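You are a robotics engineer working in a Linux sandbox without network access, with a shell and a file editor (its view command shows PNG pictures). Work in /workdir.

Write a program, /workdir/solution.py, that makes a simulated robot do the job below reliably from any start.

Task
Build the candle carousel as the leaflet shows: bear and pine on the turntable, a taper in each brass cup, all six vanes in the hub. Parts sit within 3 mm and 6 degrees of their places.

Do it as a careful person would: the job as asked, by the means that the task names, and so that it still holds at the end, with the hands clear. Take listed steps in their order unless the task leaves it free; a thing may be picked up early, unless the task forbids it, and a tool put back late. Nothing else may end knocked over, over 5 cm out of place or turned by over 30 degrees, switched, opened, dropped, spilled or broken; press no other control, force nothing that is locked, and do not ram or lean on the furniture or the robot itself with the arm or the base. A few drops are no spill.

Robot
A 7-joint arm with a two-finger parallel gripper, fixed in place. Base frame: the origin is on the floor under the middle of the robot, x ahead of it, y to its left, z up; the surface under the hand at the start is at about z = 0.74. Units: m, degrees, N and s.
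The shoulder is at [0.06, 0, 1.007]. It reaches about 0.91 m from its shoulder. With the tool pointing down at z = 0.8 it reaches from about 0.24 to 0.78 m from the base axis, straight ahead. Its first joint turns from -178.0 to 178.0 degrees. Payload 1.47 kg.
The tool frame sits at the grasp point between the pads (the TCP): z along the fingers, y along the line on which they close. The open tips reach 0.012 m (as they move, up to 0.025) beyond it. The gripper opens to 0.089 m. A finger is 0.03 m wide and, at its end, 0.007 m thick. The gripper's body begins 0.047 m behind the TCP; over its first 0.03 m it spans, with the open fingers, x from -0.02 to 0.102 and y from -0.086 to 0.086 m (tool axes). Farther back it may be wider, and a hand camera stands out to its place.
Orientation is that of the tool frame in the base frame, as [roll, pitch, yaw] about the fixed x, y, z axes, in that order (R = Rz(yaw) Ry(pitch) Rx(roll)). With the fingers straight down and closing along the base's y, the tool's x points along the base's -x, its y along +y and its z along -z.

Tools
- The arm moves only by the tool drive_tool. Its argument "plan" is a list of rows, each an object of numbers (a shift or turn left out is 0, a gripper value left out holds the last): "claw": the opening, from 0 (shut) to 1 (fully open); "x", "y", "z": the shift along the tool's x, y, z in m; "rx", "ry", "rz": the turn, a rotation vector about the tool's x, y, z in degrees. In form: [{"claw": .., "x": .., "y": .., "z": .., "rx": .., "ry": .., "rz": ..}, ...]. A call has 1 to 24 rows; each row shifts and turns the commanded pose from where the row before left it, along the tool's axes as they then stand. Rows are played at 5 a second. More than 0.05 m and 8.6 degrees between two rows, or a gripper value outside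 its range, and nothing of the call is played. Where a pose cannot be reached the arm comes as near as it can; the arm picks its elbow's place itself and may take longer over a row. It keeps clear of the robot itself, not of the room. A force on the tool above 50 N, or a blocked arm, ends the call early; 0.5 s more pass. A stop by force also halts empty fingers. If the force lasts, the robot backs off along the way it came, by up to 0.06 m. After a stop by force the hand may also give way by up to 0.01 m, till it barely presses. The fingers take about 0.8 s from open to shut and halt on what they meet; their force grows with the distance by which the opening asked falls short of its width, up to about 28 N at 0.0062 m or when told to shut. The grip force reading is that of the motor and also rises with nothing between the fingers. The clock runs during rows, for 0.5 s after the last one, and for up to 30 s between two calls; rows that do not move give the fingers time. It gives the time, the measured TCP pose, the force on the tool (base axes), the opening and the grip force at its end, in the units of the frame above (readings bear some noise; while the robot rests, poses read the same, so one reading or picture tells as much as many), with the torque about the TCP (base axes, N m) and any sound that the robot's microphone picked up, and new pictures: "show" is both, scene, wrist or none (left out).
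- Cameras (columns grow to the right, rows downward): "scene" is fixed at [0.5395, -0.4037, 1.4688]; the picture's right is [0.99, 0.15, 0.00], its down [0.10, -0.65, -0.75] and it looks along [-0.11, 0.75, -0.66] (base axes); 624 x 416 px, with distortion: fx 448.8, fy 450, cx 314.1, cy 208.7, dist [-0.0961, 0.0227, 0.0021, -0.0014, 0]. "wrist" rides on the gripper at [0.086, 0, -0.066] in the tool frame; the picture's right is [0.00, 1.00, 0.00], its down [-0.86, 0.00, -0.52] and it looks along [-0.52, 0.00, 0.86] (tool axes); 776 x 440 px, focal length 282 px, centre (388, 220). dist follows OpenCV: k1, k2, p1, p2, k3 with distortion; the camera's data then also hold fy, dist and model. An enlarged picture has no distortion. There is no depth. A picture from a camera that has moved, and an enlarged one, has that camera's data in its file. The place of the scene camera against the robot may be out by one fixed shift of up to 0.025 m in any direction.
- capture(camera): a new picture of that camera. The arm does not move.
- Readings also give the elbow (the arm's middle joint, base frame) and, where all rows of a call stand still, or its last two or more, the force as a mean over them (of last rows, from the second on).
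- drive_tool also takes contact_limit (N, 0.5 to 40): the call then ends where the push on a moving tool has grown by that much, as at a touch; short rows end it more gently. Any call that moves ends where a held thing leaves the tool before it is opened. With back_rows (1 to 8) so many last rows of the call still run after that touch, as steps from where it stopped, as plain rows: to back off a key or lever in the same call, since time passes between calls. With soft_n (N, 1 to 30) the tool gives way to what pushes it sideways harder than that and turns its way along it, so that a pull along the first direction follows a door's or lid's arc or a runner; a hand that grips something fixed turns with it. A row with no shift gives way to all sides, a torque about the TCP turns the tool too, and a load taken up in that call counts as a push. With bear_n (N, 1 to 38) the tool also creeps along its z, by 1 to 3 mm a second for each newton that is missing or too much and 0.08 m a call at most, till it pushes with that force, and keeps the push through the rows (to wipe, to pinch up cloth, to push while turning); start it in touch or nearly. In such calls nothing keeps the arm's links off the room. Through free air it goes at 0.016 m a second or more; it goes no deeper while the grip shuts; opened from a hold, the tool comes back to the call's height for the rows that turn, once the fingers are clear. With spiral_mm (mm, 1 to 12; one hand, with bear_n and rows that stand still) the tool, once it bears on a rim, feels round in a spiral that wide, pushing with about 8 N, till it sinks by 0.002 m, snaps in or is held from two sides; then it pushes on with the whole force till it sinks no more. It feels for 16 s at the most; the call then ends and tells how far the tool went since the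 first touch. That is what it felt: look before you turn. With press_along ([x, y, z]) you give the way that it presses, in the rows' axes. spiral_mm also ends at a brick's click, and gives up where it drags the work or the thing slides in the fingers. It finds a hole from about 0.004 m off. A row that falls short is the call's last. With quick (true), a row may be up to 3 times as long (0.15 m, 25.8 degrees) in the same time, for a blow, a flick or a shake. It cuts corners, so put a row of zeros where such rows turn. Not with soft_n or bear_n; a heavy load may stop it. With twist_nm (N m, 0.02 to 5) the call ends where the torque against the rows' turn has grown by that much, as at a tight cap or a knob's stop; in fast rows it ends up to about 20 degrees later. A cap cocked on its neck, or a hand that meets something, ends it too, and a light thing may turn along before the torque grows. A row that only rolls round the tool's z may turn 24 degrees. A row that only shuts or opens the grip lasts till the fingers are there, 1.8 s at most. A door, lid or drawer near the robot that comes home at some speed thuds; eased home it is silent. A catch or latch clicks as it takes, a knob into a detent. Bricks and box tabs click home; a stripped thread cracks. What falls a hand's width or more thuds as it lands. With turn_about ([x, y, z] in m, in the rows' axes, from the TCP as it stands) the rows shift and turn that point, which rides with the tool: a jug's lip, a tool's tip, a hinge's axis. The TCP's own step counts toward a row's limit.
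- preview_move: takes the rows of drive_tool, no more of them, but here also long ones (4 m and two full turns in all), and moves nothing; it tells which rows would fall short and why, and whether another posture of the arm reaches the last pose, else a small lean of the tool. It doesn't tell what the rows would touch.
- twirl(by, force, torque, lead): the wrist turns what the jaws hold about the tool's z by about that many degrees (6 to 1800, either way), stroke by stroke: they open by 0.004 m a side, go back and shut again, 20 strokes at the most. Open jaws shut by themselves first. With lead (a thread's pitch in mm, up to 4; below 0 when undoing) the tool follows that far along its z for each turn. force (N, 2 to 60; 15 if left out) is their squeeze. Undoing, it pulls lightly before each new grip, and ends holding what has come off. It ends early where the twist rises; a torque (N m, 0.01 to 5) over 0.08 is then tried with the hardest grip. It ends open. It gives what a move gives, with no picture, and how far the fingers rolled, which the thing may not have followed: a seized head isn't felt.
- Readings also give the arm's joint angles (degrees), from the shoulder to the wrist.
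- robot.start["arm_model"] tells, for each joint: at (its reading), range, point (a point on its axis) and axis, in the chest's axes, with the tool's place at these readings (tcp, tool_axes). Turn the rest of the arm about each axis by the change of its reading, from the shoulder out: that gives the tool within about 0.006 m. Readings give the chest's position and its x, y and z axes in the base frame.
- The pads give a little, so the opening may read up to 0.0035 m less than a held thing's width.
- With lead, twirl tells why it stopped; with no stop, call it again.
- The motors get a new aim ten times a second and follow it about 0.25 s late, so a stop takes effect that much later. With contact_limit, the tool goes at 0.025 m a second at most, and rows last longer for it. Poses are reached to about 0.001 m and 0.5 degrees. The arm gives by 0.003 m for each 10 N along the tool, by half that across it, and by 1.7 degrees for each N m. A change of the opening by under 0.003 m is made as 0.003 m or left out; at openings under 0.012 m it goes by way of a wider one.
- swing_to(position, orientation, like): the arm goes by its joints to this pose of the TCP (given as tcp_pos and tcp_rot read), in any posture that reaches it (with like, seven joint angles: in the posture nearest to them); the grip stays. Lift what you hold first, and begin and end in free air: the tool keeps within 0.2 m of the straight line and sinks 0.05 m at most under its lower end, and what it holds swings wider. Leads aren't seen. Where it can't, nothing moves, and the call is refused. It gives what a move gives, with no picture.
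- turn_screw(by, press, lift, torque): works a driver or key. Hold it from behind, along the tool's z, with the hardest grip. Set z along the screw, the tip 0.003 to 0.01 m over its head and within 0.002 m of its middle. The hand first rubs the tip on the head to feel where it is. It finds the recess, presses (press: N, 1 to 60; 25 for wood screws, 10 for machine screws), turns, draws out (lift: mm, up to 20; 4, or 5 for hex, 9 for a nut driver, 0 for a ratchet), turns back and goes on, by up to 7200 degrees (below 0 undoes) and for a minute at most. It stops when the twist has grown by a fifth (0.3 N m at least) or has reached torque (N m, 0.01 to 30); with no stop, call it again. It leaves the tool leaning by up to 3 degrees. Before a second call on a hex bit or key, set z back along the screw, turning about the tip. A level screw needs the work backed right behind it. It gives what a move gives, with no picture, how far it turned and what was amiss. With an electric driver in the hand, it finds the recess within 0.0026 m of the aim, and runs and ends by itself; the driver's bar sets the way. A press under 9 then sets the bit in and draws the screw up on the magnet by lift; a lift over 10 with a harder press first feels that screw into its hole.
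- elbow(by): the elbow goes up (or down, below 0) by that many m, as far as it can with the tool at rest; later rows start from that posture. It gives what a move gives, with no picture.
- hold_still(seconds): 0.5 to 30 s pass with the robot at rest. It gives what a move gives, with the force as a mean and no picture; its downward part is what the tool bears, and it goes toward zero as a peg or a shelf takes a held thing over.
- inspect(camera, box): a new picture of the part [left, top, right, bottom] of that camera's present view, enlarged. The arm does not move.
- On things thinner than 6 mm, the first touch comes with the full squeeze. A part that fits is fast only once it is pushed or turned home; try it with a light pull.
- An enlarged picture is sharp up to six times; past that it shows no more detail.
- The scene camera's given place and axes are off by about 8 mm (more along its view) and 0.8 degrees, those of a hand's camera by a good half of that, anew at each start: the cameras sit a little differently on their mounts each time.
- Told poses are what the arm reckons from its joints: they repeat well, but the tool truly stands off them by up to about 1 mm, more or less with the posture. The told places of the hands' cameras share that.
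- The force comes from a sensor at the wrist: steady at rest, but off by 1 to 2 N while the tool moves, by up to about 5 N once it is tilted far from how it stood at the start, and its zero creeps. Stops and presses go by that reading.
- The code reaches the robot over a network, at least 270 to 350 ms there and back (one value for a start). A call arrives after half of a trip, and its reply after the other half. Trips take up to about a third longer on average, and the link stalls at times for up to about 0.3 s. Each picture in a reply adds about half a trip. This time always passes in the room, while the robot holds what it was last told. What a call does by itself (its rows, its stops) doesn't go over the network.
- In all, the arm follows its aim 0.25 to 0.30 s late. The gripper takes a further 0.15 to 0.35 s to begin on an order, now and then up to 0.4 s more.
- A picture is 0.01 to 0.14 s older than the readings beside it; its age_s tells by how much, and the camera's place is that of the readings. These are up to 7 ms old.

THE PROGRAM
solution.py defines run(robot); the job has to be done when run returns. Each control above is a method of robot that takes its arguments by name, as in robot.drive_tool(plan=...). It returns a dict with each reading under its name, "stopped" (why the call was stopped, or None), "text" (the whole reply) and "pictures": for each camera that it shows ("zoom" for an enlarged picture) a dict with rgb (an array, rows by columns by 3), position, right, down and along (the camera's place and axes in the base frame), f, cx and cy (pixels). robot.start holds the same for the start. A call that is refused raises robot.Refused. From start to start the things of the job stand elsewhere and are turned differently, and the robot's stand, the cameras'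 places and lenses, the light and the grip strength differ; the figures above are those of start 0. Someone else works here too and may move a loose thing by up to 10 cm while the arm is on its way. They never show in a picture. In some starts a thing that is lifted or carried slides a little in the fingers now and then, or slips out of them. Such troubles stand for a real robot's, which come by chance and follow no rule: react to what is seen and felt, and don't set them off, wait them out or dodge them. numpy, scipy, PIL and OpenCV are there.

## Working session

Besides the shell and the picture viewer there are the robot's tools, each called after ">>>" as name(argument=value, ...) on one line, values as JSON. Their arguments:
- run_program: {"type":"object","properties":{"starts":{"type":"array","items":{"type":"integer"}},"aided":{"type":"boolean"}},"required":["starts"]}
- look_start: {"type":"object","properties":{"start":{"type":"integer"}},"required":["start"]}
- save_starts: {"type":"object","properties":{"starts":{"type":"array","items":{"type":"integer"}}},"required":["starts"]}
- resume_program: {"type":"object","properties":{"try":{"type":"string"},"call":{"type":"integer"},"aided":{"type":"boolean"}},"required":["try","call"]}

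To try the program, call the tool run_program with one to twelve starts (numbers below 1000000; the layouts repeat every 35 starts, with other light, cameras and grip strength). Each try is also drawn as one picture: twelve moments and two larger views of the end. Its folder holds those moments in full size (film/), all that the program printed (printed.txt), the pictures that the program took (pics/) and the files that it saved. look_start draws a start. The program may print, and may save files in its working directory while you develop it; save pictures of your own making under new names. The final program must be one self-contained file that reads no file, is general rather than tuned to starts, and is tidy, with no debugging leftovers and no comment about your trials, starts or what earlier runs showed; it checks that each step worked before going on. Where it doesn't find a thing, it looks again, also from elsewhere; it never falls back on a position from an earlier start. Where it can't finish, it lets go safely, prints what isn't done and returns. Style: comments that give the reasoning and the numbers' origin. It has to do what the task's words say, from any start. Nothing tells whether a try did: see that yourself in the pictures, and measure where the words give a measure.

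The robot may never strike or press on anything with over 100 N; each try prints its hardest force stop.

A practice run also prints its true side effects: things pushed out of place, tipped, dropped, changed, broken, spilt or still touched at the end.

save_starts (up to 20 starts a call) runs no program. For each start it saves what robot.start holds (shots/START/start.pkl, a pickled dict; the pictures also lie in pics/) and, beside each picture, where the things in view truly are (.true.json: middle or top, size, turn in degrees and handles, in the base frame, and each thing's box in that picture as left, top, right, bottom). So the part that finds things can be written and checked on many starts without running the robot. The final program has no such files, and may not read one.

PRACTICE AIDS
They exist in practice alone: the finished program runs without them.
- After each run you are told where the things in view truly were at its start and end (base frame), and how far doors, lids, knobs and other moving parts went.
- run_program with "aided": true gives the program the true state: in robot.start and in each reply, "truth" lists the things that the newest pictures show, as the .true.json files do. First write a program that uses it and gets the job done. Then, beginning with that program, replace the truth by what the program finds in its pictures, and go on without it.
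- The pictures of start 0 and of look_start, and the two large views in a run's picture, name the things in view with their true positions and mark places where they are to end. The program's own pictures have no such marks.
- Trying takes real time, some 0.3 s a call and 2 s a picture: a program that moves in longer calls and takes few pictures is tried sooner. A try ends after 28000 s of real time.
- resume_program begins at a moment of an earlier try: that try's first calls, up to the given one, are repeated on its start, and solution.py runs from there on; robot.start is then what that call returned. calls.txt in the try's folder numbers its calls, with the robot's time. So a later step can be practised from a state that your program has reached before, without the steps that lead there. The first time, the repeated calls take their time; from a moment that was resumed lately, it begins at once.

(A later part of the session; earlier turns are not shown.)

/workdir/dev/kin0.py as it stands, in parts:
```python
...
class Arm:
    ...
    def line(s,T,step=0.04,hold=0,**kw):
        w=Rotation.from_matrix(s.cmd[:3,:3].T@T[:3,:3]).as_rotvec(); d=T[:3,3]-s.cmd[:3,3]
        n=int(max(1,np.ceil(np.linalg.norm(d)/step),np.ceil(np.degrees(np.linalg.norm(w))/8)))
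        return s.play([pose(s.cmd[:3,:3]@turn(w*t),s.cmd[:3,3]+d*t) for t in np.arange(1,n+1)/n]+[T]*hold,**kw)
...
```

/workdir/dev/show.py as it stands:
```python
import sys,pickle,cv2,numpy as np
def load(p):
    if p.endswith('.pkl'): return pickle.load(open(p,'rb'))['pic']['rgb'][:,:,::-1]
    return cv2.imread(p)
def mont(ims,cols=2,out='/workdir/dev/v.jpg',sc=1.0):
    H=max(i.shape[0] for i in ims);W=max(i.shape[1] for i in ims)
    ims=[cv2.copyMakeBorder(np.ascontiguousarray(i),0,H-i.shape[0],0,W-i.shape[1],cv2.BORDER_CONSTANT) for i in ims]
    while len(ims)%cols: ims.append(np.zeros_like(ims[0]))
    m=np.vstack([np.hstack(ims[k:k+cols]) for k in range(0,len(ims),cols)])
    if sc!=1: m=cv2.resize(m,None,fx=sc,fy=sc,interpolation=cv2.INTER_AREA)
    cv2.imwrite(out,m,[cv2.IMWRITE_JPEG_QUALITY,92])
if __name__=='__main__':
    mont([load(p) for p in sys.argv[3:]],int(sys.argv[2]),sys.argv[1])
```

View /workdir/dev/v.jpg

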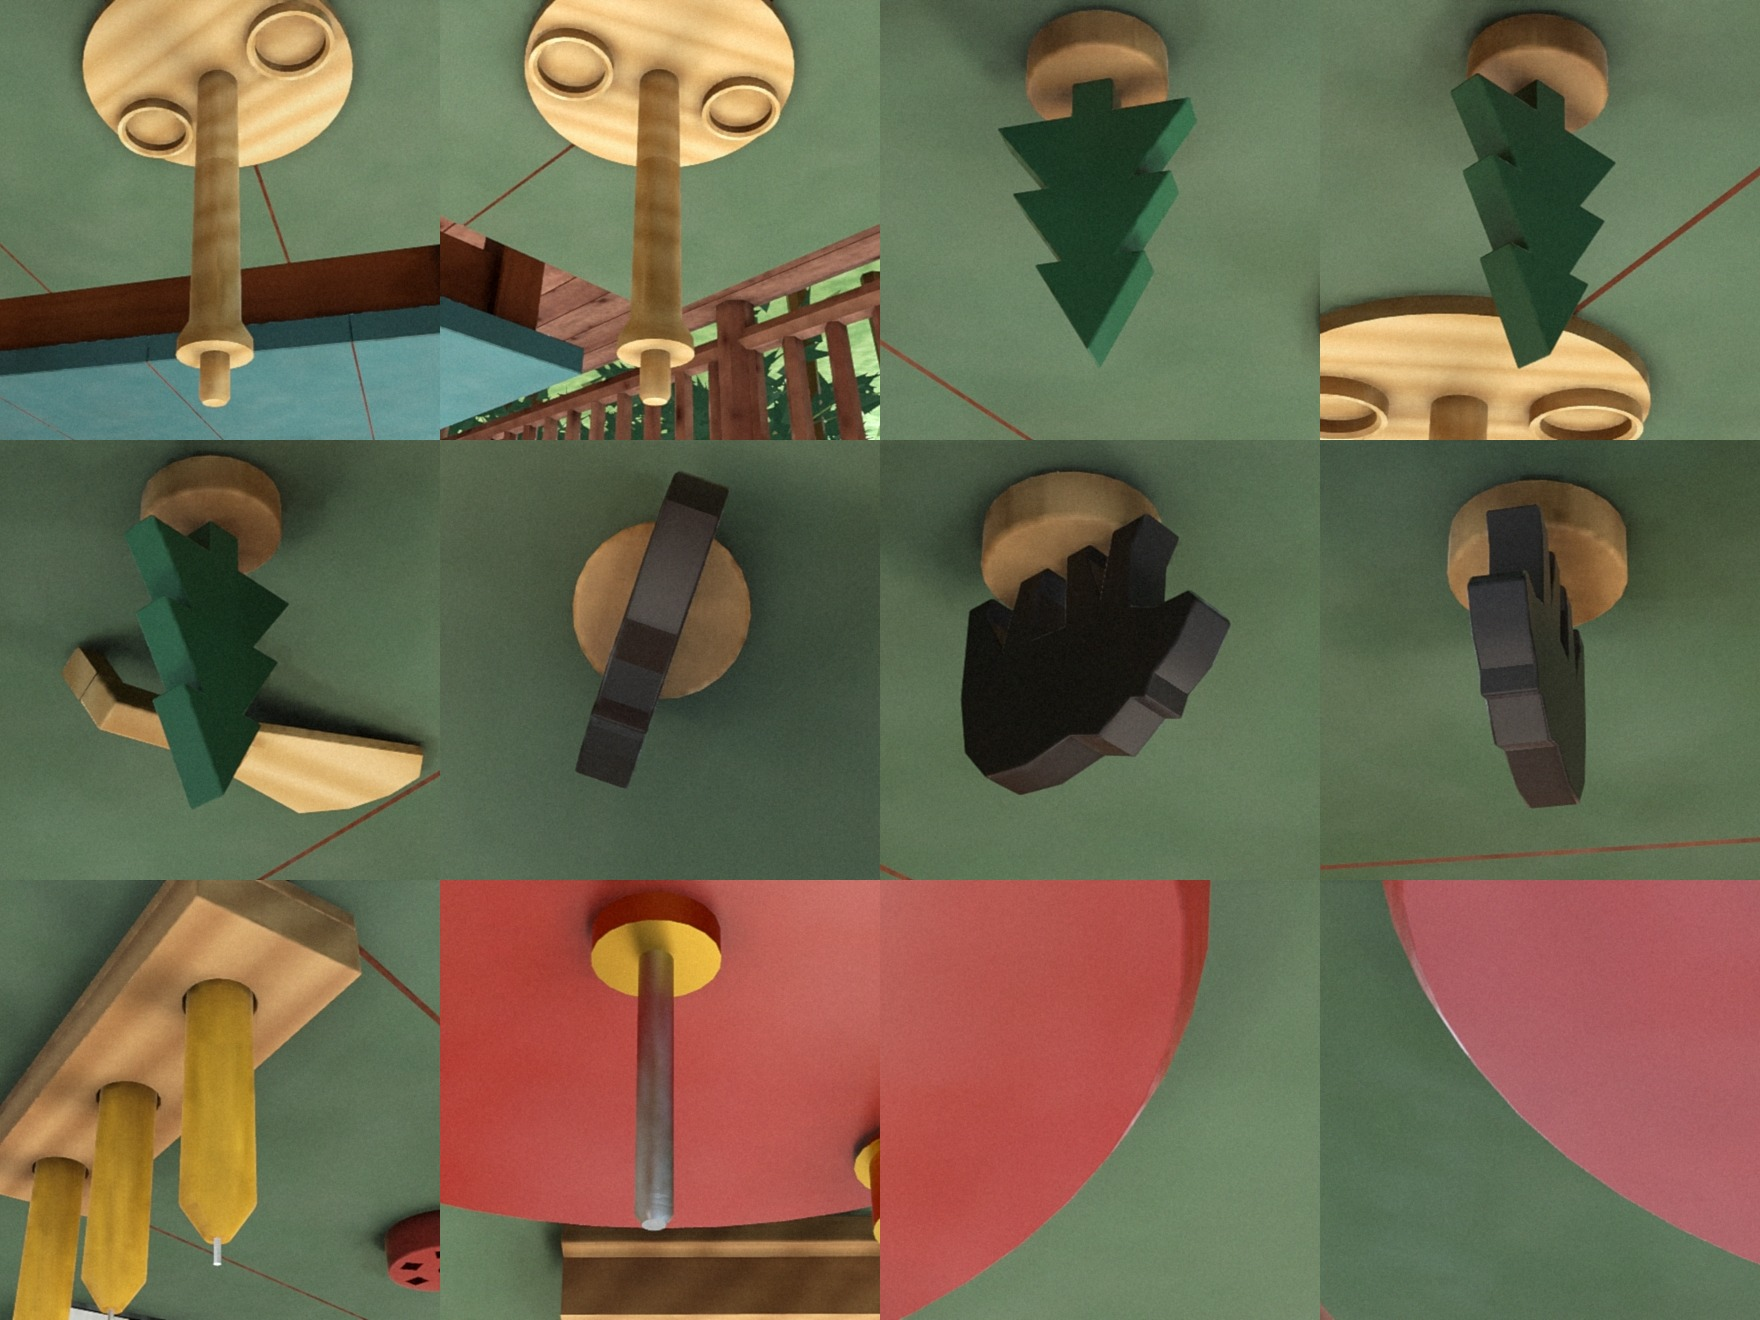

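```bash
cd /workdir
cat > src/10_geometry.py <<'EOF'


# ---------------------------------------------------------------------------
# Rigid motions (4 x 4 matrices, metres; angles in degrees unless told)
# ---------------------------------------------------------------------------

MM = 0.001
UP = np.array([0.0, 0.0, 1.0])


def pose(R=np.eye(3), p=(0, 0, 0)):
    T = np.eye(4)
    T[:3, :3], T[:3, 3] = R, p
    return T


def shift(x=0.0, y=0.0, z=0.0):
    return pose(p=(x, y, z))


def turn(vector):
    """Rotation matrix of a rotation vector in radians."""
    return cv2.Rodrigues(np.array(vector, float))[0]


def turn_vector(R):
    return Rotation.from_matrix(R).as_rotvec()


def rot(axis, degrees):
    return pose(turn(np.eye(3)["xyz".index(axis)] * np.radians(degrees)))


def inv(T):
    return pose(T[:3, :3].T, -T[:3, :3].T @ T[:3, 3])


def apply(T, points):
    return np.asarray(points) @ T[:3, :3].T + T[:3, 3]


def unit(v):
    return v / np.maximum(np.linalg.norm(v, axis=-1, keepdims=True), 1e-12)


def nudge(T, step):
    """T shifted by step[:3] and turned about its own origin by step[3:] (outer axes)."""
    return pose(turn(step[3:]) @ T[:3, :3], T[:3, 3] + step[:3])


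def heading(T):
    return np.degrees(np.arctan2(T[1, 0], T[0, 0]))


def lean(T):
    """Angle between the frame's z and the vertical."""
    return np.degrees(np.arccos(np.clip(T[2, 2], -1, 1)))


def gap(A, B):
    """Distance and angle between two poses."""
    return (np.linalg.norm(A[:3, 3] - B[:3, 3]),
            np.degrees(np.linalg.norm(turn_vector(A[:3, :3].T @ B[:3, :3]))))


def wrap(degrees, period=360.0):
    return (degrees + period / 2) % period - period / 2
EOF
cat > src/20_shape.py <<'EOF'


# ---------------------------------------------------------------------------
# Shapes: edges to fit, convex solids to hide and to bump, all given in mm
# ---------------------------------------------------------------------------

def circle(radius, count, centre=(0, 0)):
    a = np.arange(count) * 2 * np.pi / count
    return np.c_[np.cos(a), np.sin(a)] * radius + centre


def rectangle(x0, x1, y0, y1):
    return np.array([(x0, y0), (x1, y0), (x1, y1), (x0, y1)], float)


def level(points, z):
    return np.c_[points, np.full(len(points), z)]


def convex_pieces(outline):
    """Cut an anticlockwise outline into triangles (ear clipping), unless it is convex."""
    def left(a, b, c):
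        return (b - a)[..., 0] * (c - a)[..., 1] - (b - a)[..., 1] * (c - a)[..., 0]

    if (left(np.roll(outline, 1, 0), outline, np.roll(outline, -1, 0)) >= 0).all():
        return [outline]
    rest, pieces = list(outline), []
    while len(rest) > 3:
        for i in range(len(rest)):
            a, b, c = rest[i - 1], rest[i], rest[(i + 1) % len(rest)]
            p = np.array(rest)
            within = (left(a, b, p) > 1e-9) & (left(b, c, p) > 1e-9) & (left(c, a, p) > 1e-9)
            if left(a, b, c) > 1e-9 and not within.any():
                pieces.append(np.array([a, b, c]))
                del rest[i]
                break
        else:
            break
    return pieces + [np.array(rest)]


class Shape:
    """A part as the camera sees it.

    An edge is a row of: both ends, the normals of its two faces, the widths of
    these faces, whether it only shows as an outline (the side of something
    round) and its colour.
    """

    def __init__(self, colour):
        self.colour = colour
        self.rows, self.hulls, self.hull_colours = [], [], []

    def add_edges(self, a, b, n1, n2, w1, w2, soft=False, colour=None, frame=np.eye(4)):
        one = np.ones((len(a), 1))
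        R = frame[:3, :3].T
        self.rows.append(np.hstack([
            apply(frame, a * MM), apply(frame, b * MM), one * n1 @ R, one * n2 @ R,
            one * np.reshape(w1, (-1, 1)) * MM, one * np.reshape(w2, (-1, 1)) * MM,
            one * soft, one * COLOURS.index(colour or self.colour)]))

    def add_solid(self, points, colour=None, frame=np.eye(4)):
        self.hulls.append(apply(frame, np.array(points, float) * MM))
        self.hull_colours.append(COLOURS.index(colour or self.colour))
        return self

    def prism(self, outline, z0, z1, colour=None, frame=np.eye(4)):
        """An anticlockwise outline drawn out from z0 to z1."""
        a = np.array(outline, float)
        b = np.roll(a, -1, 0)
        length = np.linalg.norm(b - a, axis=1)
        side = level(unit(b - a)[:, ::-1] * (1, -1), 0)
        across = np.ptp(a, axis=0).min()
        for z, face in ((z0, -UP), (z1, UP)):
            self.add_edges(level(a, z), level(b, z), side, face, z1 - z0, across,
                           colour=colour, frame=frame)
        self.add_edges(level(a, z0), level(a, z1), side, np.roll(side, 1, 0), length,
                       np.roll(length, 1), colour=colour, frame=frame)
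        for piece in convex_pieces(a):
            self.add_solid(np.r_[level(piece, z0), level(piece, z1)], colour, frame)
        return self

    def lathe(self, profile, centre=(0, 0), colour=None, count=48):
        """A turned piece; the profile lists (radius, height) from the bottom up."""
        p = np.array([(0, profile[0][1]), *profile, (0, profile[-1][1])], float)
        length = np.linalg.norm(np.diff(p, axis=0), axis=1)
        slope = unit(np.diff(p, axis=0))
        out = unit(circle(1, count) + np.roll(circle(1, count), -1, 0))
        normals = [level(out * dz, -dr) for dr, dz in slope]
        rings = [level(circle(r, count, centre), z) for r, z in p]
        for i in range(1, len(p) - 1):
            self.add_edges(rings[i], np.roll(rings[i], -1, 0), normals[i - 1], normals[i],
                           length[i - 1], length[i], colour=colour)
            if p[i + 1, 1] > p[i, 1]:
                self.add_edges(rings[i], rings[i + 1], normals[i], np.roll(normals[i], 1, 0),
                               length[i], length[i], True, colour)
                self.add_solid(np.r_[rings[i][::3], rings[i + 1][::3]], colour)
        return self

    def hole(self, outline, z, face=UP, colour=None):
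        """The mouth of a hole in a level face."""
        a = level(outline, z)
        self.add_edges(a, np.roll(a, -1, 0), face, face, 10, 10, colour=colour)
        return self

    def done(self):
        self.edges = np.vstack(self.rows) if self.rows else np.zeros((0, 16))
        planes = [np.unique(ConvexHull(h).equations.round(6), axis=0) for h in self.hulls]
        self.planes = np.vstack(planes)
        self.first_plane = np.cumsum([0] + [len(p) for p in planes[:-1]])
        self.corners = np.vstack(self.hulls)
        self.centre = (self.corners.min(0) + self.corners.max(0)) / 2
        self.radius = np.linalg.norm(self.corners - self.centre, axis=1).max()
        return self

    def hides(self, points, eye):
        """Which points (own frame) lie behind or within this shape, seen from the eye."""
        reach = np.linalg.norm(eye - points, axis=1)
        ray = (eye - points) / reach[:, None]
        hidden = np.zeros(len(points), bool)
        near = np.linalg.norm(np.cross(self.centre - points, ray), axis=1) < self.radius
        # The solids are shrunk by 0.1 mm, so that an edge is not hidden by its own faces.
        height = points[near] @ self.planes[:, :3].T + self.planes[:, 3] + 0.1 * MM
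        rate = ray[near] @ self.planes[:, :3].T
        t = -height / np.where(np.abs(rate) < 1e-9, 1e-9, rate)
        enter = np.maximum.reduceat(np.where(rate < -1e-9, t, 0), self.first_plane, axis=1)
        leave = np.minimum.reduceat(np.where(rate >= -1e-9, t, 9), self.first_plane, axis=1)
        hidden[near] = (np.maximum(enter, 0) < np.minimum(leave, reach[near, None])).any(1)
        return hidden

    def clearance(self, points):
        """A lower bound of each point's distance (own frame); below 0 within."""
        height = points @ self.planes[:, :3].T + self.planes[:, 3]
        return np.maximum.reduceat(height, self.first_plane, axis=1).min(1)
EOF
cat > dev/geo.py <<'EOF'
import numpy as np, cv2, pickle, glob, sys
from scipy.spatial.transform import Rotation
from scipy.spatial import ConvexHull
sys.path.insert(0,'/workdir/dev')
from show import mont
COLOURS=['wood','red','wax','brass','steel','black','green','white']
exec(open('/workdir/src/10_geometry.py').read()); exec(open('/workdir/src/20_shape.py').read())
class V:
    def __init__(s,p):
        d=pickle.load(open(p,'rb')); c=d['pic']; s.name=p; s.rgb=c['rgb']; s.f=c['f']; s.c=np.array([c['cx'],c['cy']])-.5
        s.C=pose(Rotation.from_matrix(np.array([c['right'],c['down'],c['along']]).T).as_matrix(),c['position']); s.T=d['T']; s.q=d['q']
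        s.d=np.zeros(6); s.im={}
    def cam(s,m): return s.C@nudge(np.eye(4),m)@nudge(np.eye(4),s.d)
    def img(s,sig):
        if sig not in s.im: s.im[sig]=cv2.GaussianBlur(s.rgb.astype(np.float32),(0,0),sig)
        return s.im[sig]
    def proj(s,X): return X[:,:2]/X[:,2:]*s.f+s.c
def samples(sh,M,v,spacing=5):
    E=sh.edges; eye=inv(M)[:3,3]; d=unit(eye-E[:,:3])
    c1=(d*E[:,6:9]).sum(1); c2=(d*E[:,9:12]).sum(1); sil=(c1>0)!=(c2>0)
    z=apply(M,E[:,:3])[:,2]
    wide=np.minimum(c1*E[:,12],c2*E[:,13])*v.f/z>3.5
    k=np.flatnonzero(sil|((E[:,14]==0)&wide))
    a=v.proj(apply(M,E[k,:3])); b=v.proj(apply(M,E[k,3:6])); L=np.linalg.norm(b-a,axis=1); cum=np.cumsum(L)
    s=np.arange(spacing/2,cum[-1],spacing); i=np.searchsorted(cum,s); t=1-(cum[i]-s)/L[i]; e=k[i]
    P=E[e,:3]+(E[e,3:6]-E[e,:3])*t[:,None]; uv=v.proj(apply(M,P)); n=unit(b-a)[i][:,::-1]*(1,-1)
    ok=~sh.hides(P,eye)&(uv>3).all(1)&(uv<np.array(v.rgb.shape[1::-1])-4).all(1)
    return e[ok],t[ok],uv[ok],n[ok],sil[e][ok]
def measure(v,uv,n,R):
    step=max(0.5,R/12); s=np.arange(-13,14)*step; im=v.img(max(0.7,step*0.7)); tg=n[:,::-1]*(1,-1)
    pr=0
    for o in(-1.5,0,1.5):
        p=(uv[:,None]+n[:,None]*s[None,:,None]+tg[:,None]*o*max(1,step)).astype(np.float32)
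        pr=pr+cv2.remap(im,p[...,0],p[...,1],cv2.INTER_CUBIC,borderMode=cv2.BORDER_REPLICATE)/3
    g=np.linalg.norm(pr[:,2:]-pr[:,:-2],axis=2)/2/min(step,1); s=s[1:-1]
    pk=(g[:,1:-1]>g[:,:-2])&(g[:,1:-1]>=g[:,2:]); gg=g[:,1:-1]
    sc=pk*gg/(gg+10)*np.exp(-0.5*(s[1:-1]/(R*0.6))**2); j=sc.argmax(1)+1; r=np.arange(len(j))
    a,b,c=g[r,j-1],g[r,j],g[r,j+1]; off=s[j]+step*np.clip(0.5*(a-c)/np.minimum(a-2*b+c,-1e-6),-.5,.5)
    return off,np.where(sc.max(1)>0,b**2/(b**2+5**2),0)
def overlay(v,sh,M,im=None):
    im=v.rgb[:,:,::-1].copy() if im is None else im
    e,t,uv,n,sil=samples(sh,M,v,4)
    for p,s in zip(uv,sil): cv2.circle(im,(int(p[0]*16),int(p[1]*16)),10,(255,0,255) if s else (255,255,0),-1,cv2.LINE_AA,4)
    return im
class Obj:
    def __init__(s,make,par,T,views,free=(),dof=(0,1,5)):
        s.make,s.par,s.T,s.free,s.dof=make,par,T,list(free),list(dof); s.views=[V(p) for g in views for p in sorted(glob.glob(g))]
    def shape(s): return s.make(**s.par)
def bundle(objs,m,ranges,shape=True,mount=True,vs=(0.4e-3,0.001),verbose=True):
    for R in ranges:
        cols={}; 
        def col(k): return cols.setdefault(k,len(cols))
        rows=[]
        for oi,o in enumerate(objs):
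            sh=o.shape(); alt={}
            if shape:
                for k in o.free:
                    p=dict(o.par); p[k]+=0.01; alt[k]=o.make(**p).edges
            for vi,v in enumerate(o.views):
                C=v.cam(m); M=inv(C)@o.T; e,t,uv,n,sil=samples(sh,M,v)
                off,w=measure(v,uv,n,R*max(1,v.f/1000) if R>3 else R)
                pt=lambda E:E[e,:3]+(E[e,3:6]-E[e,:3])*t[:,None]
                P=pt(sh.edges); X=apply(M,P); G=np.c_[n,-(n*X[:,:2]).sum(1)/X[:,2]]*v.f/X[:,2:]
                Gw=G@C[:3,:3].T; Jo=np.c_[Gw,np.cross(P@o.T[:3,:3].T,Gw)]; Jc=-np.c_[G,np.cross(X,G)]
                J={col((oi,'p',d)):Jo[:,d] for d in o.dof}
                for d in range(6):
                    if mount: J[col(('m',d))]=Jc[:,d]
                    J[col((oi,vi,d))]=Jc[:,d]
                for k,E in alt.items(): J[col((oi,'s',k))]=(G*((pt(E)-P)@M[:3,:3].T)).sum(1)/0.01
                rows.append((list(J),np.array(list(J.values())).T,off,w*np.where(sil,1,.6)))
        N=len(cols); pw=np.zeros(N); p0=np.zeros(N)
        for k,i in cols.items():
            if k[0]=='m': pw[i]=1/(0.01 if k[1]<3 else 0.02)**2; p0[i]=-m[k[1]]
            elif k[1]=='p': pw[i]=1/(0.02 if k[2]<3 else 0.3)**2
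            elif k[1]=='s': pw[i]=1/1.0**2
            else: pw[i]=1/(vs[0] if k[2]<3 else vs[1])**2; p0[i]=-objs[k[0]].views[k[1]].d[k[2]]
        x=np.zeros(N)
        for it in range(6):
            H=np.diag(pw); b=pw*p0; c=max(0.6,R*0.7**it*0.7); rs=[]
            for idx,J,off,w in rows:
                r=off-J@x[idx]; W=w/(1+(r/c)**2)**2/max(1.5,R/4)**2; rs.append(np.median(np.abs(r[w>.3])) if (w>.3).any() else 0)
                H[np.ix_(idx,idx)]+=J.T@(J*W[:,None]); b[idx]+=J.T@(W*off)
            x=np.linalg.solve(H,b)
        for oi,o in enumerate(objs):
            st=np.zeros(6)
            for d in o.dof: st[d]=x[cols[(oi,'p',d)]]
            o.T=nudge(o.T,st)
            if shape:
                for k in o.free: o.par[k]+=x[cols[(oi,'s',k)]]
            for vi,v in enumerate(o.views): v.d=v.d+[x[cols[(oi,vi,d)]] for d in range(6)]
        if mount: m=m+[x[cols[('m',d)]] for d in range(6)]
    if verbose:
        print('mount',(m[:3]*1e3).round(2),np.degrees(m[3:]).round(3),'res',np.round(rs,2))
        for o in objs: print(o.make.__name__,(o.T[:3,3]*1e3).round(2),Rotation.from_matrix(o.T[:3,:3]).as_euler('xyz',degrees=True).round(2),{k:round(float(o.par[k]),2) for k in o.free},'view mm',(np.std([v.d[:3] for v in o.views],0)*1e3).round(2))
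    return m
def hub(R=28,h=18,rc=5,rh=20,a=4,b=4):
    s=Shape('red').lathe([(R,0),(R,h)]).hole(circle(rc,24),h)
    for k in range(6): s.hole(rectangle(rh-a,rh+a,-b,b)@rot('z',60*k)[:2,:2].T,h)
    return s.done()
def base(R=115,h1=11,R2=111,h=14,rw=9,hw=19,rp=2.5,hp=78,rc=98,rf=15,hf=17,ro=12,ri=10,hc=32):
    s=Shape('red').lathe([(R,0),(R,h1),(R2,h)],count=96).lathe([(rw,h),(rw,hw)],colour='brass').lathe([(rp,hw),(rp,hp-2),(1.5,hp)],colour='steel')
    for k in range(3):
        c=rc*np.array([np.cos(np.radians(90+120*k)),np.sin(np.radians(90+120*k))])
        s.lathe([(rf,h),(rf,hf),(ro,hf),(ro,hc)],c,'brass').hole(circle(ri,24,c),hc)
    return s.done()
def turntable(R=60,h=6,rs=8,h1=126,rc=11,h2=130,h3=135,rp=4,h4=149.5,H=151,d=37,ro=17,ri=15,hr=10):
    s=Shape('wood').lathe([(R,0),(R,h),(rs,h),(rs,h1),(rc,h2),(rc,h3),(rp,h3),(rp,h4),(3,H)])
    for x in(-d,d): s.lathe([(ro,h),(ro,hr)],(x,0)).hole(circle(ri,24,(x,0)),hr)
    return s.done()
import inspect
def defaults(f): return {k:float(p.default) for k,p in inspect.signature(f).parameters.items()}
def at(x,y,yaw,z=0.74): return shift(x,y,z)@rot('z',yaw)
EOF
cat > dev/g1.py <<'EOF'
from geo import *
R='/workdir/runs/008_start0/'
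m=np.zeros(6)
H=Obj(hub,defaults(hub),at(0.561,0.213,51),[R+'hub_*.pkl'],defaults(hub))
B=Obj(base,defaults(base),at(0.341,0.336,-38),[R+'base_*.pkl',R+'pin_*.pkl'],defaults(base))
Tt=Obj(turntable,defaults(turntable),at(-0.003,0.664,71),[R+'turntable_*.pkl'],defaults(turntable))
m=bundle([H,B,Tt],m,[40,30,20,12,8],shape=False)
mont([overlay(v,o.shape(),inv(v.cam(m))@o.T)[:,150:626] for o in(H,B,Tt) for v in o.views[:3]],3)
EOF
cd dev && time python3 g1.py
```

```text
mount [ 2.27  4.89 -0.29] [ 0.439 -0.272 -0.05 ] res [0.87 1.63 1.4  1.73 1.5  1.36 1.81 1.15 1.04 1.13 0.9  0.91 0.92 1.03
 4.66 1.72 1.74 0.65 1.83 1.7  1.59]
hub [560.46 213.82 740.  ] [ 0.    0.   50.47] {'R': 28.0, 'h': 18.0, 'rc': 5.0, 'rh': 20.0, 'a': 4.0, 'b': 4.0} view mm [0.23 0.29 0.61]
base [341.33 336.65 740.  ] [  0.     0.   -38.04] {'R': 115.0, 'h1': 11.0, 'R2': 111.0, 'h': 14.0, 'rw': 9.0, 'hw': 19.0, 'rp': 2.5, 'hp': 78.0, 'rc': 98.0, 'rf': 15.0, 'hf': 17.0, 'ro': 12.0, 'ri': 10.0, 'hc': 32.0} view mm [0.3  0.93 0.34]
turntable [ -3.19 664.98 740.  ] [ 0.    0.   71.31] {'R': 60.0, 'h': 6.0, 'rs': 8.0, 'h1': 126.0, 'rc': 11.0, 'h2': 130.0, 'h3': 135.0, 'rp': 4.0, 'h4': 149.5, 'H': 151.0, 'd': 37.0, 'ro': 17.0, 'ri': 15.0, 'hr': 10.0} view mm [0.16 0.1  0.16]
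real	0m2.288s
user	0m2.844s
sys	0m0.626s
```

View /workdir/dev/v.jpg

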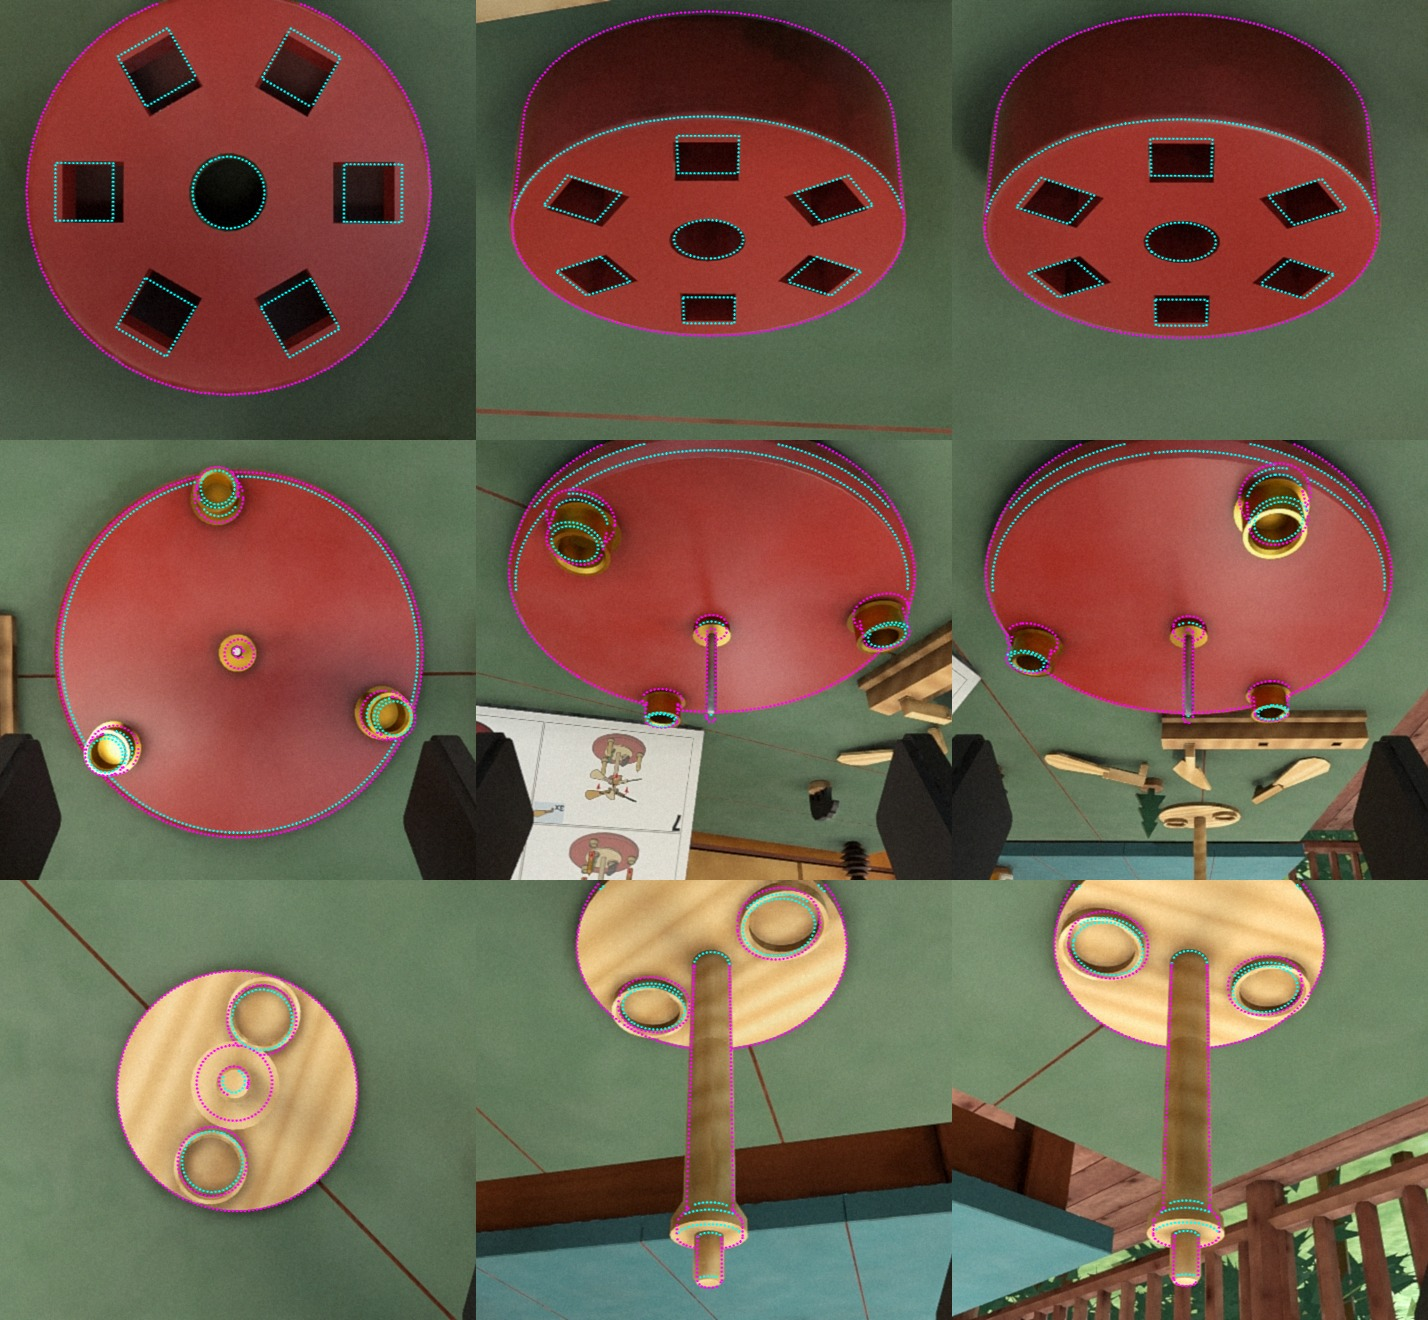

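```bash
cd /workdir/dev && cat >> geo.py <<'EOF'
def vane(px=4,py=3.8,pl=13,x0=-4,x1=42,sy=4,sh=12,bz=6,pit=30,t=1.5,b0=36,w0=9.5,b1=94,w1=23,b2=104.5,w2=13,b3=107,up=0):
    s=Shape('wood').prism(rectangle(-px,px,-py,py),-pl,0).prism(rectangle(x0,x1,-sy,sy),0,sh)
    s.prism([(b0,-w0),(b1,-w1),(b2,-w2),(b3,0),(b2,w2),(b1,w1),(b0,w0)],-t,t,frame=shift(z=bz*MM)@rot('y',-up)@rot('x',pit))
    return s.done()
def taper(r=9,h=68,r2=2,h2=78,rw=0.8,H=85): return Shape('wax').lathe([(r,0),(r,h),(r2,h2)]).lathe([(rw,h2),(rw,H)],colour='white').done()
def block(a=85,b=25,h=22,r=10,d=55):
    s=Shape('wood').prism(rectangle(-a,a,-b,b),0,h)
    for k in(-1,0,1): s.hole(circle(r,24,(k*d,0)),h)
    return s.done()
def holder(x0=-32.5,x1=32.5,L=90,h=6,r0=-24,r1=-2,H=24,hx=-13,a=4.6,b=4.2,d=65):
    s=Shape('wood').prism(rectangle(x0,x1,-L,L),0,h).prism(rectangle(r0,r1,-L,L),h,H)
    for k in(-1,0,1): s.hole(rectangle(hx-a,hx+a,k*d-b,k*d+b),H)
    return s.done()
UPR=rot('x',90)
def pine(r=14,h=8,t=4,w0=4,z0=15,w1=19,n1=9,z1=33,w2=15,n2=6,z2=49,w3=11,H=68):
    half=[(w0,h),(w0,z0),(w1,z0),(n1,z1),(w2,z1),(n2,z2),(w3,z2)]
    return Shape('wood').lathe([(r,0),(r,h)]).prism(half+[(0,H)]+[(-x,z) for x,z in half[::-1]],-t,t,'green',UPR).done()
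def plane_view(v,C,T,x0,x1,z0,z1,y,s=12):
    X,Z=np.meshgrid(np.arange(x0,x1,1/s),np.arange(z1,z0,-1/s)); P=np.stack([X,0*X+y,Z],-1).reshape(-1,3)*MM
    uv=v.proj(apply(inv(C)@T,P)).reshape(*X.shape,2).astype(np.float32)
    im=cv2.remap(v.rgb[:,:,::-1],uv[...,0],uv[...,1],cv2.INTER_CUBIC); im=(255*(im/255.)**0.55).astype(np.uint8)
    for x in range(x0,x1,5): cv2.line(im,(int((x-x0)*s),0),(int((x-x0)*s),im.shape[0]),(0,255,255) if x==0 else (120,120,0),1); cv2.putText(im,str(x),(int((x-x0)*s),12),0,.4,(255,255,255))
    for z in range(z0,z1,5): cv2.line(im,(0,int((z1-z)*s)),(im.shape[1],int((z1-z)*s)),(120,120,0),1); cv2.putText(im,str(z),(0,int((z1-z)*s)),0,.4,(255,255,255))
    return im
EOF
cat > g1.py <<'EOF'
from geo import *
R='/workdir/runs/008_start0/'
m=np.r_[2.27e-3,4.89e-3,-.3e-3,np.radians([.44,-.27,-.05])]
H=Obj(hub,{**defaults(hub),'rh':19.4,'a':4.7,'b':4.2},at(0.5605,0.2138,50.5),[R+'hub_*.pkl'],defaults(hub))
B=Obj(base,{**defaults(base),'h':18,'h1':14,'rw':11,'hw':24,'rc':96,'rf':16,'hf':21,'ro':13,'ri':10.3,'hc':38},at(0.3413,0.3366,-38),[R+'base_*.pkl',R+'pin_*.pkl'],defaults(base))
Tt=Obj(turntable,{**defaults(turntable),'d':38,'ro':18,'rc':13,'hr':11,'h3':136,'h2':132},at(-0.0032,0.665,71),[R+'turntable_*.pkl'],defaults(turntable))
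m=bundle([H,B,Tt],m,[12,8,8,6,6,5,4,3,3,3,3])
mont([overlay(v,o.shape(),inv(v.cam(m))@o.T)[:,150:626] for o in(H,B,Tt) for v in o.views[1:4]],3)
pickle.dump((m,H.par,B.par,Tt.par,H.T,B.T,Tt.T),open('g1.pkl','wb'))
P=Obj(pine,defaults(pine),at(0.142,0.605,31),[R+'pine_*.pkl'],defaults(pine))
Ta=Obj(taper,defaults(taper),at(0.675,0.023,0,0.746),[R+'taper_*.pkl'],defaults(taper),(0,1,3,4))
Bl=Obj(block,defaults(block),at(0.702,0.071,60),[R+'taper_*.pkl',R+'survey[23].pkl'],defaults(block))
Ho=Obj(holder,defaults(holder),at(0.436,0.13,-40),[R+'vh_*.pkl',R+'survey[23].pkl',R+'base_*.pkl'],defaults(holder))
Vs=[]
for sg in(1,-1):
    c=shift(-0.0515,0,-0.003)
    Vs.append(Obj(vane,{**defaults(vane),'pit':30*sg},at(0.466,0.105,-40,0.763)@rot('y',5)@c,[R+'vh_*.pkl'],defaults(vane),range(6)))
Os=[P,Ta,Bl,Ho]+Vs
bundle(Os,m,[15,12,8],shape=False,mount=False)
mont([overlay(v,o.shape(),inv(v.cam(m))@o.T)[:,100:676] for o in Os for v in o.views[0:3]],3,'/workdir/dev/v2.jpg',0.8)
v=V(R+'bear_1.pkl'); T=at(0.301,0.696,-132)
mont([plane_view(v,v.cam(m),T,-30,30,0,50,y) for y in(-4,4)],2,'/workdir/dev/v3.jpg'); print(inv(T)@v.cam(m)[:,3])
EOF
time python3 g1.py
```

```text
mount [ 2.03  4.27 -3.13] [-0.065 -0.175 -0.191] res [0.28 0.24 0.25 0.35 0.4  0.44 0.3  0.21 0.32 0.3  0.22 0.21 0.37 0.37
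 0.2  0.21 0.19 0.18 0.24 0.3  0.22]
hub [560.32 213.43 740.  ] [ 0.    0.   50.75] {'R': 28.46, 'h': 17.73, 'rc': 5.52, 'rh': 19.14, 'a': 4.29, 'b': 4.29} view mm [0.11 0.11 0.29]
base [340.8  336.36 740.  ] [  0.     0.   -37.76] {'R': 115.27, 'h1': 15.9, 'R2': 110.33, 'h': 21.83, 'rw': 11.05, 'hw': 27.79, 'rp': 2.98, 'hp': 79.65, 'rc': 94.45, 'rf': 16.09, 'hf': 24.81, 'ro': 13.08, 'ri': 11.16, 'hc': 39.92} view mm [0.15 0.13 0.09]
turntable [ -3.25 664.84 740.  ] [ 0.    0.   71.06] {'R': 60.43, 'h': 5.58, 'rs': 9.01, 'h1': 127.72, 'rc': 13.1, 'h2': 135.12, 'h3': 135.1, 'rp': 5.01, 'h4': 150.87, 'H': 150.76, 'd': 39.18, 'ro': 17.2, 'ri': 15.43, 'hr': 11.42} view mm [0.01 0.06 0.05]Traceback (most recent call last):
  File "/workdir/dev/g1.py", line 19, in <module>
    bundle(Os,m,[15,12,8],shape=False,mount=False)
    ~~~~~~^^^^^^^^^^^^^^^^^^^^^^^^^^^^^^^^^^^^^^^^
  File "/workdir/dev/geo.py", line 61, in bundle
    off,w=measure(v,uv,n,R*max(1,v.f/1000) if R>3 else R)
          ~~~~~~~^^^^^^^^^^^^^^^^^^^^^^^^^^^^^^^^^^^^^^^^
  File "/workdir/dev/geo.py", line 34, in measure
    pr=pr+cv2.remap(im,p[...,0],p[...,1],cv2.INTER_CUBIC,borderMode=cv2.BORDER_REPLICATE)/3
          ~~~~~~~~~^^^^^^^^^^^^^^^^^^^^^^^^^^^^^^^^^^^^^^^^^^^^^^^^^^^^^^^^^^^^^^^^^^^^^^
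cv2.error: OpenCV(4.12.0) /io/opencv/modules/imgproc/src/imgwarp.cpp:1703: error: (-215:Assertion failed) !_map1.empty() in function 'remap'


real	0m3.668s
user	0m5.498s
sys	0m0.434s
```

View /workdir/dev/v2.jpg

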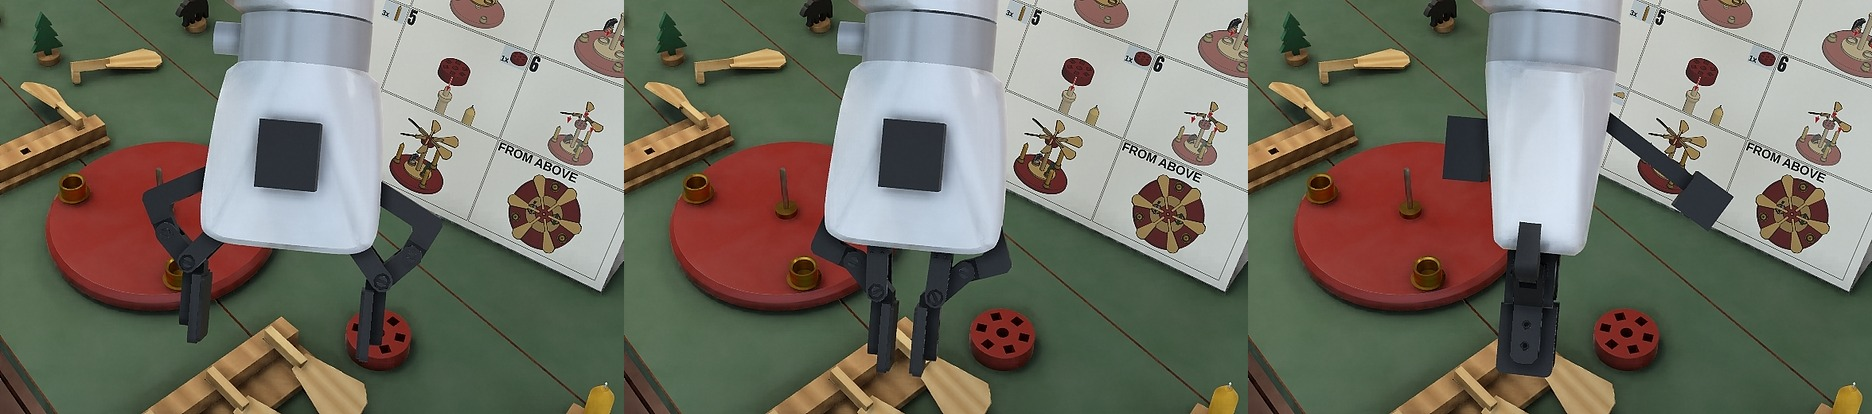

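View /workdir/dev/v3.jpg

```text
The path /workdir/dev/v3.jpg does not exist. Please provide a valid path.
```

```bash
cd /workdir/dev && python3 - <<'EOF'
s=open('geo.py').read()
s=s.replace("e,t,uv,n,sil=samples(sh,M,v)\n                off","e,t,uv,n,sil=samples(sh,M,v)\n                if len(e)<5:\n                    [col((oi,vi,d)) for d in range(6)]; continue\n                off")
s=s.replace("k=np.flatnonzero(sil|((E[:,14]==0)&wide))","k=np.flatnonzero((sil|((E[:,14]==0)&wide))&(z>0.02))")
open('geo.py','w').write(s)
s=open('g1.py').read()
s=s.replace("'h':18,'h1':14,'rw':11,'hw':24,'rc':96,'rf':16,'hf':21,'ro':13,'ri':10.3,'hc':38},at(0.3413,0.3366,-38),[R+'base_*.pkl',R+'pin_*.pkl'],defaults(base))","'h':20,'h1':14,'R2':110,'rp':3,'rw':11,'hw':26,'rc':94.5,'rf':16,'hf':23,'ro':13,'ri':11,'hc':38},at(0.3408,0.3364,-38),[R+'base_*.pkl',R+'pin_*.pkl'],set(defaults(base))-{'hp'},(0,1,2,5))")
s=s.replace("'rh':19.4,'a':4.7,'b':4.2},at(0.5605,0.2138,50.5),[R+'hub_*.pkl'],defaults(hub))","'rh':19.1,'a':4.3,'b':4.3,'rc':5.5,'R':28.5},at(0.5603,0.2134,50.7),[R+'hub_*.pkl'],set(defaults(hub))-{'h'},(0,1,2,5))")
s=s.replace("'d':38,'ro':18,'rc':13,'hr':11,'h3':136,'h2':132},at(-0.0032,0.665,71),[R+'turntable_*.pkl'],defaults(turntable))","'d':39,'ro':17.5,'rc':13,'hr':11,'h3':135,'h2':132,'rs':9,'rp':5,'h4':150},at(-0.0032,0.665,71),[R+'turntable_*.pkl'],set(defaults(turntable))-{'H','h4'},(0,1,2,5))")
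s=s.replace("m=np.r_[2.27e-3,4.89e-3,-.3e-3,np.radians([.44,-.27,-.05])]","m=np.r_[2.03e-3,4.27e-3,-3.13e-3,np.radians([-.065,-.175,-.19])]").replace("[12,8,8,6,6,5,4,3,3,3,3]","[8,6,5,4,3,3,3,2,2]")
open('g1.py','w').write(s)
EOF
time python3 g1.py
```

```text
mount [ 2.07  4.61 -6.72] [-0.039 -0.175 -0.19 ] res [0.25 0.24 0.22 0.28 0.34 0.38 0.3  0.24 0.37 0.33 0.26 0.24 0.38 0.39
 0.18 0.21 0.18 0.15 0.27 0.29 0.3 ]
hub [560.29 213.41 740.19] [ 0.    0.   50.75] {'rc': 5.61, 'b': 4.36, 'R': 28.99, 'rh': 19.47, 'a': 4.36} view mm [0.12 0.14 0.21]
base [340.77 336.31 741.  ] [  0.     0.   -37.76] {'R2': 111.78, 'rw': 11.19, 'rp': 3.02, 'hw': 26.86, 'h1': 14.84, 'rc': 95.67, 'ro': 13.27, 'R': 116.76, 'h': 20.8, 'hf': 22.01, 'rf': 16.24, 'ri': 11.3, 'hc': 39.15} view mm [0.14 0.12 0.12]
turntable [ -3.27 664.76 741.93] [ 0.   0.  70.9] {'rp': 5.1, 'ro': 17.46, 'h1': 123.51, 'rc': 13.25, 'h3': 134.32, 'hr': 8.83, 'R': 61.26, 'h': 2.88, 'd': 39.76, 'ri': 15.61, 'h2': 131.08, 'rs': 9.13} view mm [0.03 0.04 0.03]
mount [ 2.07  4.61 -6.72] [-0.039 -0.175 -0.19 ] res [0.56 1.15 1.26 1.11 0.9  2.56 1.03 1.05 1.   1.02 0.75 0.69 0.76 0.85
 0.88 0.75 0.4  1.98 1.28 1.14 2.31 1.51 0.55 2.4  0.76 1.18 0.63 1.24
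 0.6  1.02 0.4  0.59 0.44 0.38 0.53 0.61 0.69 1.15 0.7  0.61]
pine [141.77 604.89 740.  ] [ 0.    0.   31.63] {'r': 14.0, 'h': 8.0, 't': 4.0, 'w0': 4.0, 'z0': 15.0, 'w1': 19.0, 'n1': 9.0, 'z1': 33.0, 'w2': 15.0, 'n2': 6.0, 'z2': 49.0, 'w3': 11.0, 'H': 68.0} view mm [0.06 0.16 0.07]
taper [673.65  23.74 746.  ] [0.28 0.42 0.  ] {'r': 9.0, 'h': 68.0, 'r2': 2.0, 'h2': 78.0, 'rw': 0.8, 'H': 85.0} view mm [0.05 0.05 0.03]
block [700.65  70.67 740.  ] [ 0.    0.   60.02] {'a': 85.0, 'b': 25.0, 'h': 22.0, 'r': 10.0, 'd': 55.0} view mm [0.28 0.19 0.21]
holder [435.94 129.97 740.  ] [  0.     0.   -39.95] {'x0': -32.5, 'x1': 32.5, 'L': 90.0, 'h': 6.0, 'r0': -24.0, 'r1': -2.0, 'H': 24.0, 'hx': -13.0, 'a': 4.6, 'b': 4.2, 'd': 65.0} view mm [0.62 0.6  0.29]
vane [425.36 138.5  764.7 ] [ -0.61   4.82 -39.79] {'px': 4.0, 'py': 3.8, 'pl': 13.0, 'x0': -4.0, 'x1': 42.0, 'sy': 4.0, 'sh': 12.0, 'bz': 6.0, 'pit': 30.0, 't': 1.5, 'b0': 36.0, 'w0': 9.5, 'b1': 94.0, 'w1': 23.0, 'b2': 104.5, 'w2': 13.0, 'b3': 107.0, 'up': 0.0} view mm [0.13 0.11 0.04]
vane [425.1  138.82 764.87] [ -0.47   5.35 -39.91] {'px': 4.0, 'py': 3.8, 'pl': 13.0, 'x0': -4.0, 'x1': 42.0, 'sy': 4.0, 'sh': 12.0, 'bz': 6.0, 'pit': -30.0, 't': 1.5, 'b0': 36.0, 'w0': 9.5, 'b1': 94.0, 'w1': 23.0, 'b2': 104.5, 'w2': 13.0, 'b3': 107.0, 'up': 0.0} view mm [0.07 0.07 0.02]
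[0.11285366 0.12503953 0.14097571 1.        ]
real	0m3.804s
user	0m5.179s
sys	0m0.642s
```

```bash
cd /workdir/dev && sed -i "s/set(defaults(base))-{'hp'}/set(defaults(base))-{'hp','R'}/; s/set(defaults(turntable))-{'H','h4'}/set(defaults(turntable))-{'H','h4','R'}/" g1.py && python3 g1.py | head -6
```

```text
mount [ 2.03  4.59 -2.77] [-0.087 -0.176 -0.193] res [0.4  0.25 0.29 0.21 0.21 0.31 0.32 0.25 0.34 0.33 0.25 0.25 0.41 0.39
 0.18 0.22 0.2  0.19 0.3  0.35 0.27]
hub [560.3  213.47 740.46] [ 0.    0.   50.75] {'R': 28.13, 'b': 4.26, 'rh': 19.1, 'a': 4.27, 'rc': 5.5} view mm [0.1  0.23 0.67]
base [340.71 336.26 740.58] [  0.     0.   -37.75] {'rw': 11.03, 'hw': 27.67, 'rf': 16.0, 'hc': 39.78, 'ri': 11.13, 'ro': 13.07, 'R2': 110.07, 'h': 21.74, 'hf': 22.91, 'h1': 15.81, 'rp': 2.98, 'rc': 94.23} view mm [0.14 0.11 0.12]
turntable [ -3.15 664.48 741.13] [ 0.    0.   71.26] {'hr': 11.71, 'rs': 8.97, 'd': 38.92, 'ri': 15.31, 'h1': 124.14, 'h3': 134.68, 'h': 5.99, 'ro': 17.08, 'h2': 131.31, 'rp': 5.0, 'rc': 13.0} view mm [0.15 0.07 0.03]
mount [ 2.03  4.59 -2.77] [-0.087 -0.176 -0.193] res [0.46 1.67 1.55 1.52 0.86 2.16 0.61 0.73 0.52 0.41 0.28 0.44 0.46 0.35
```

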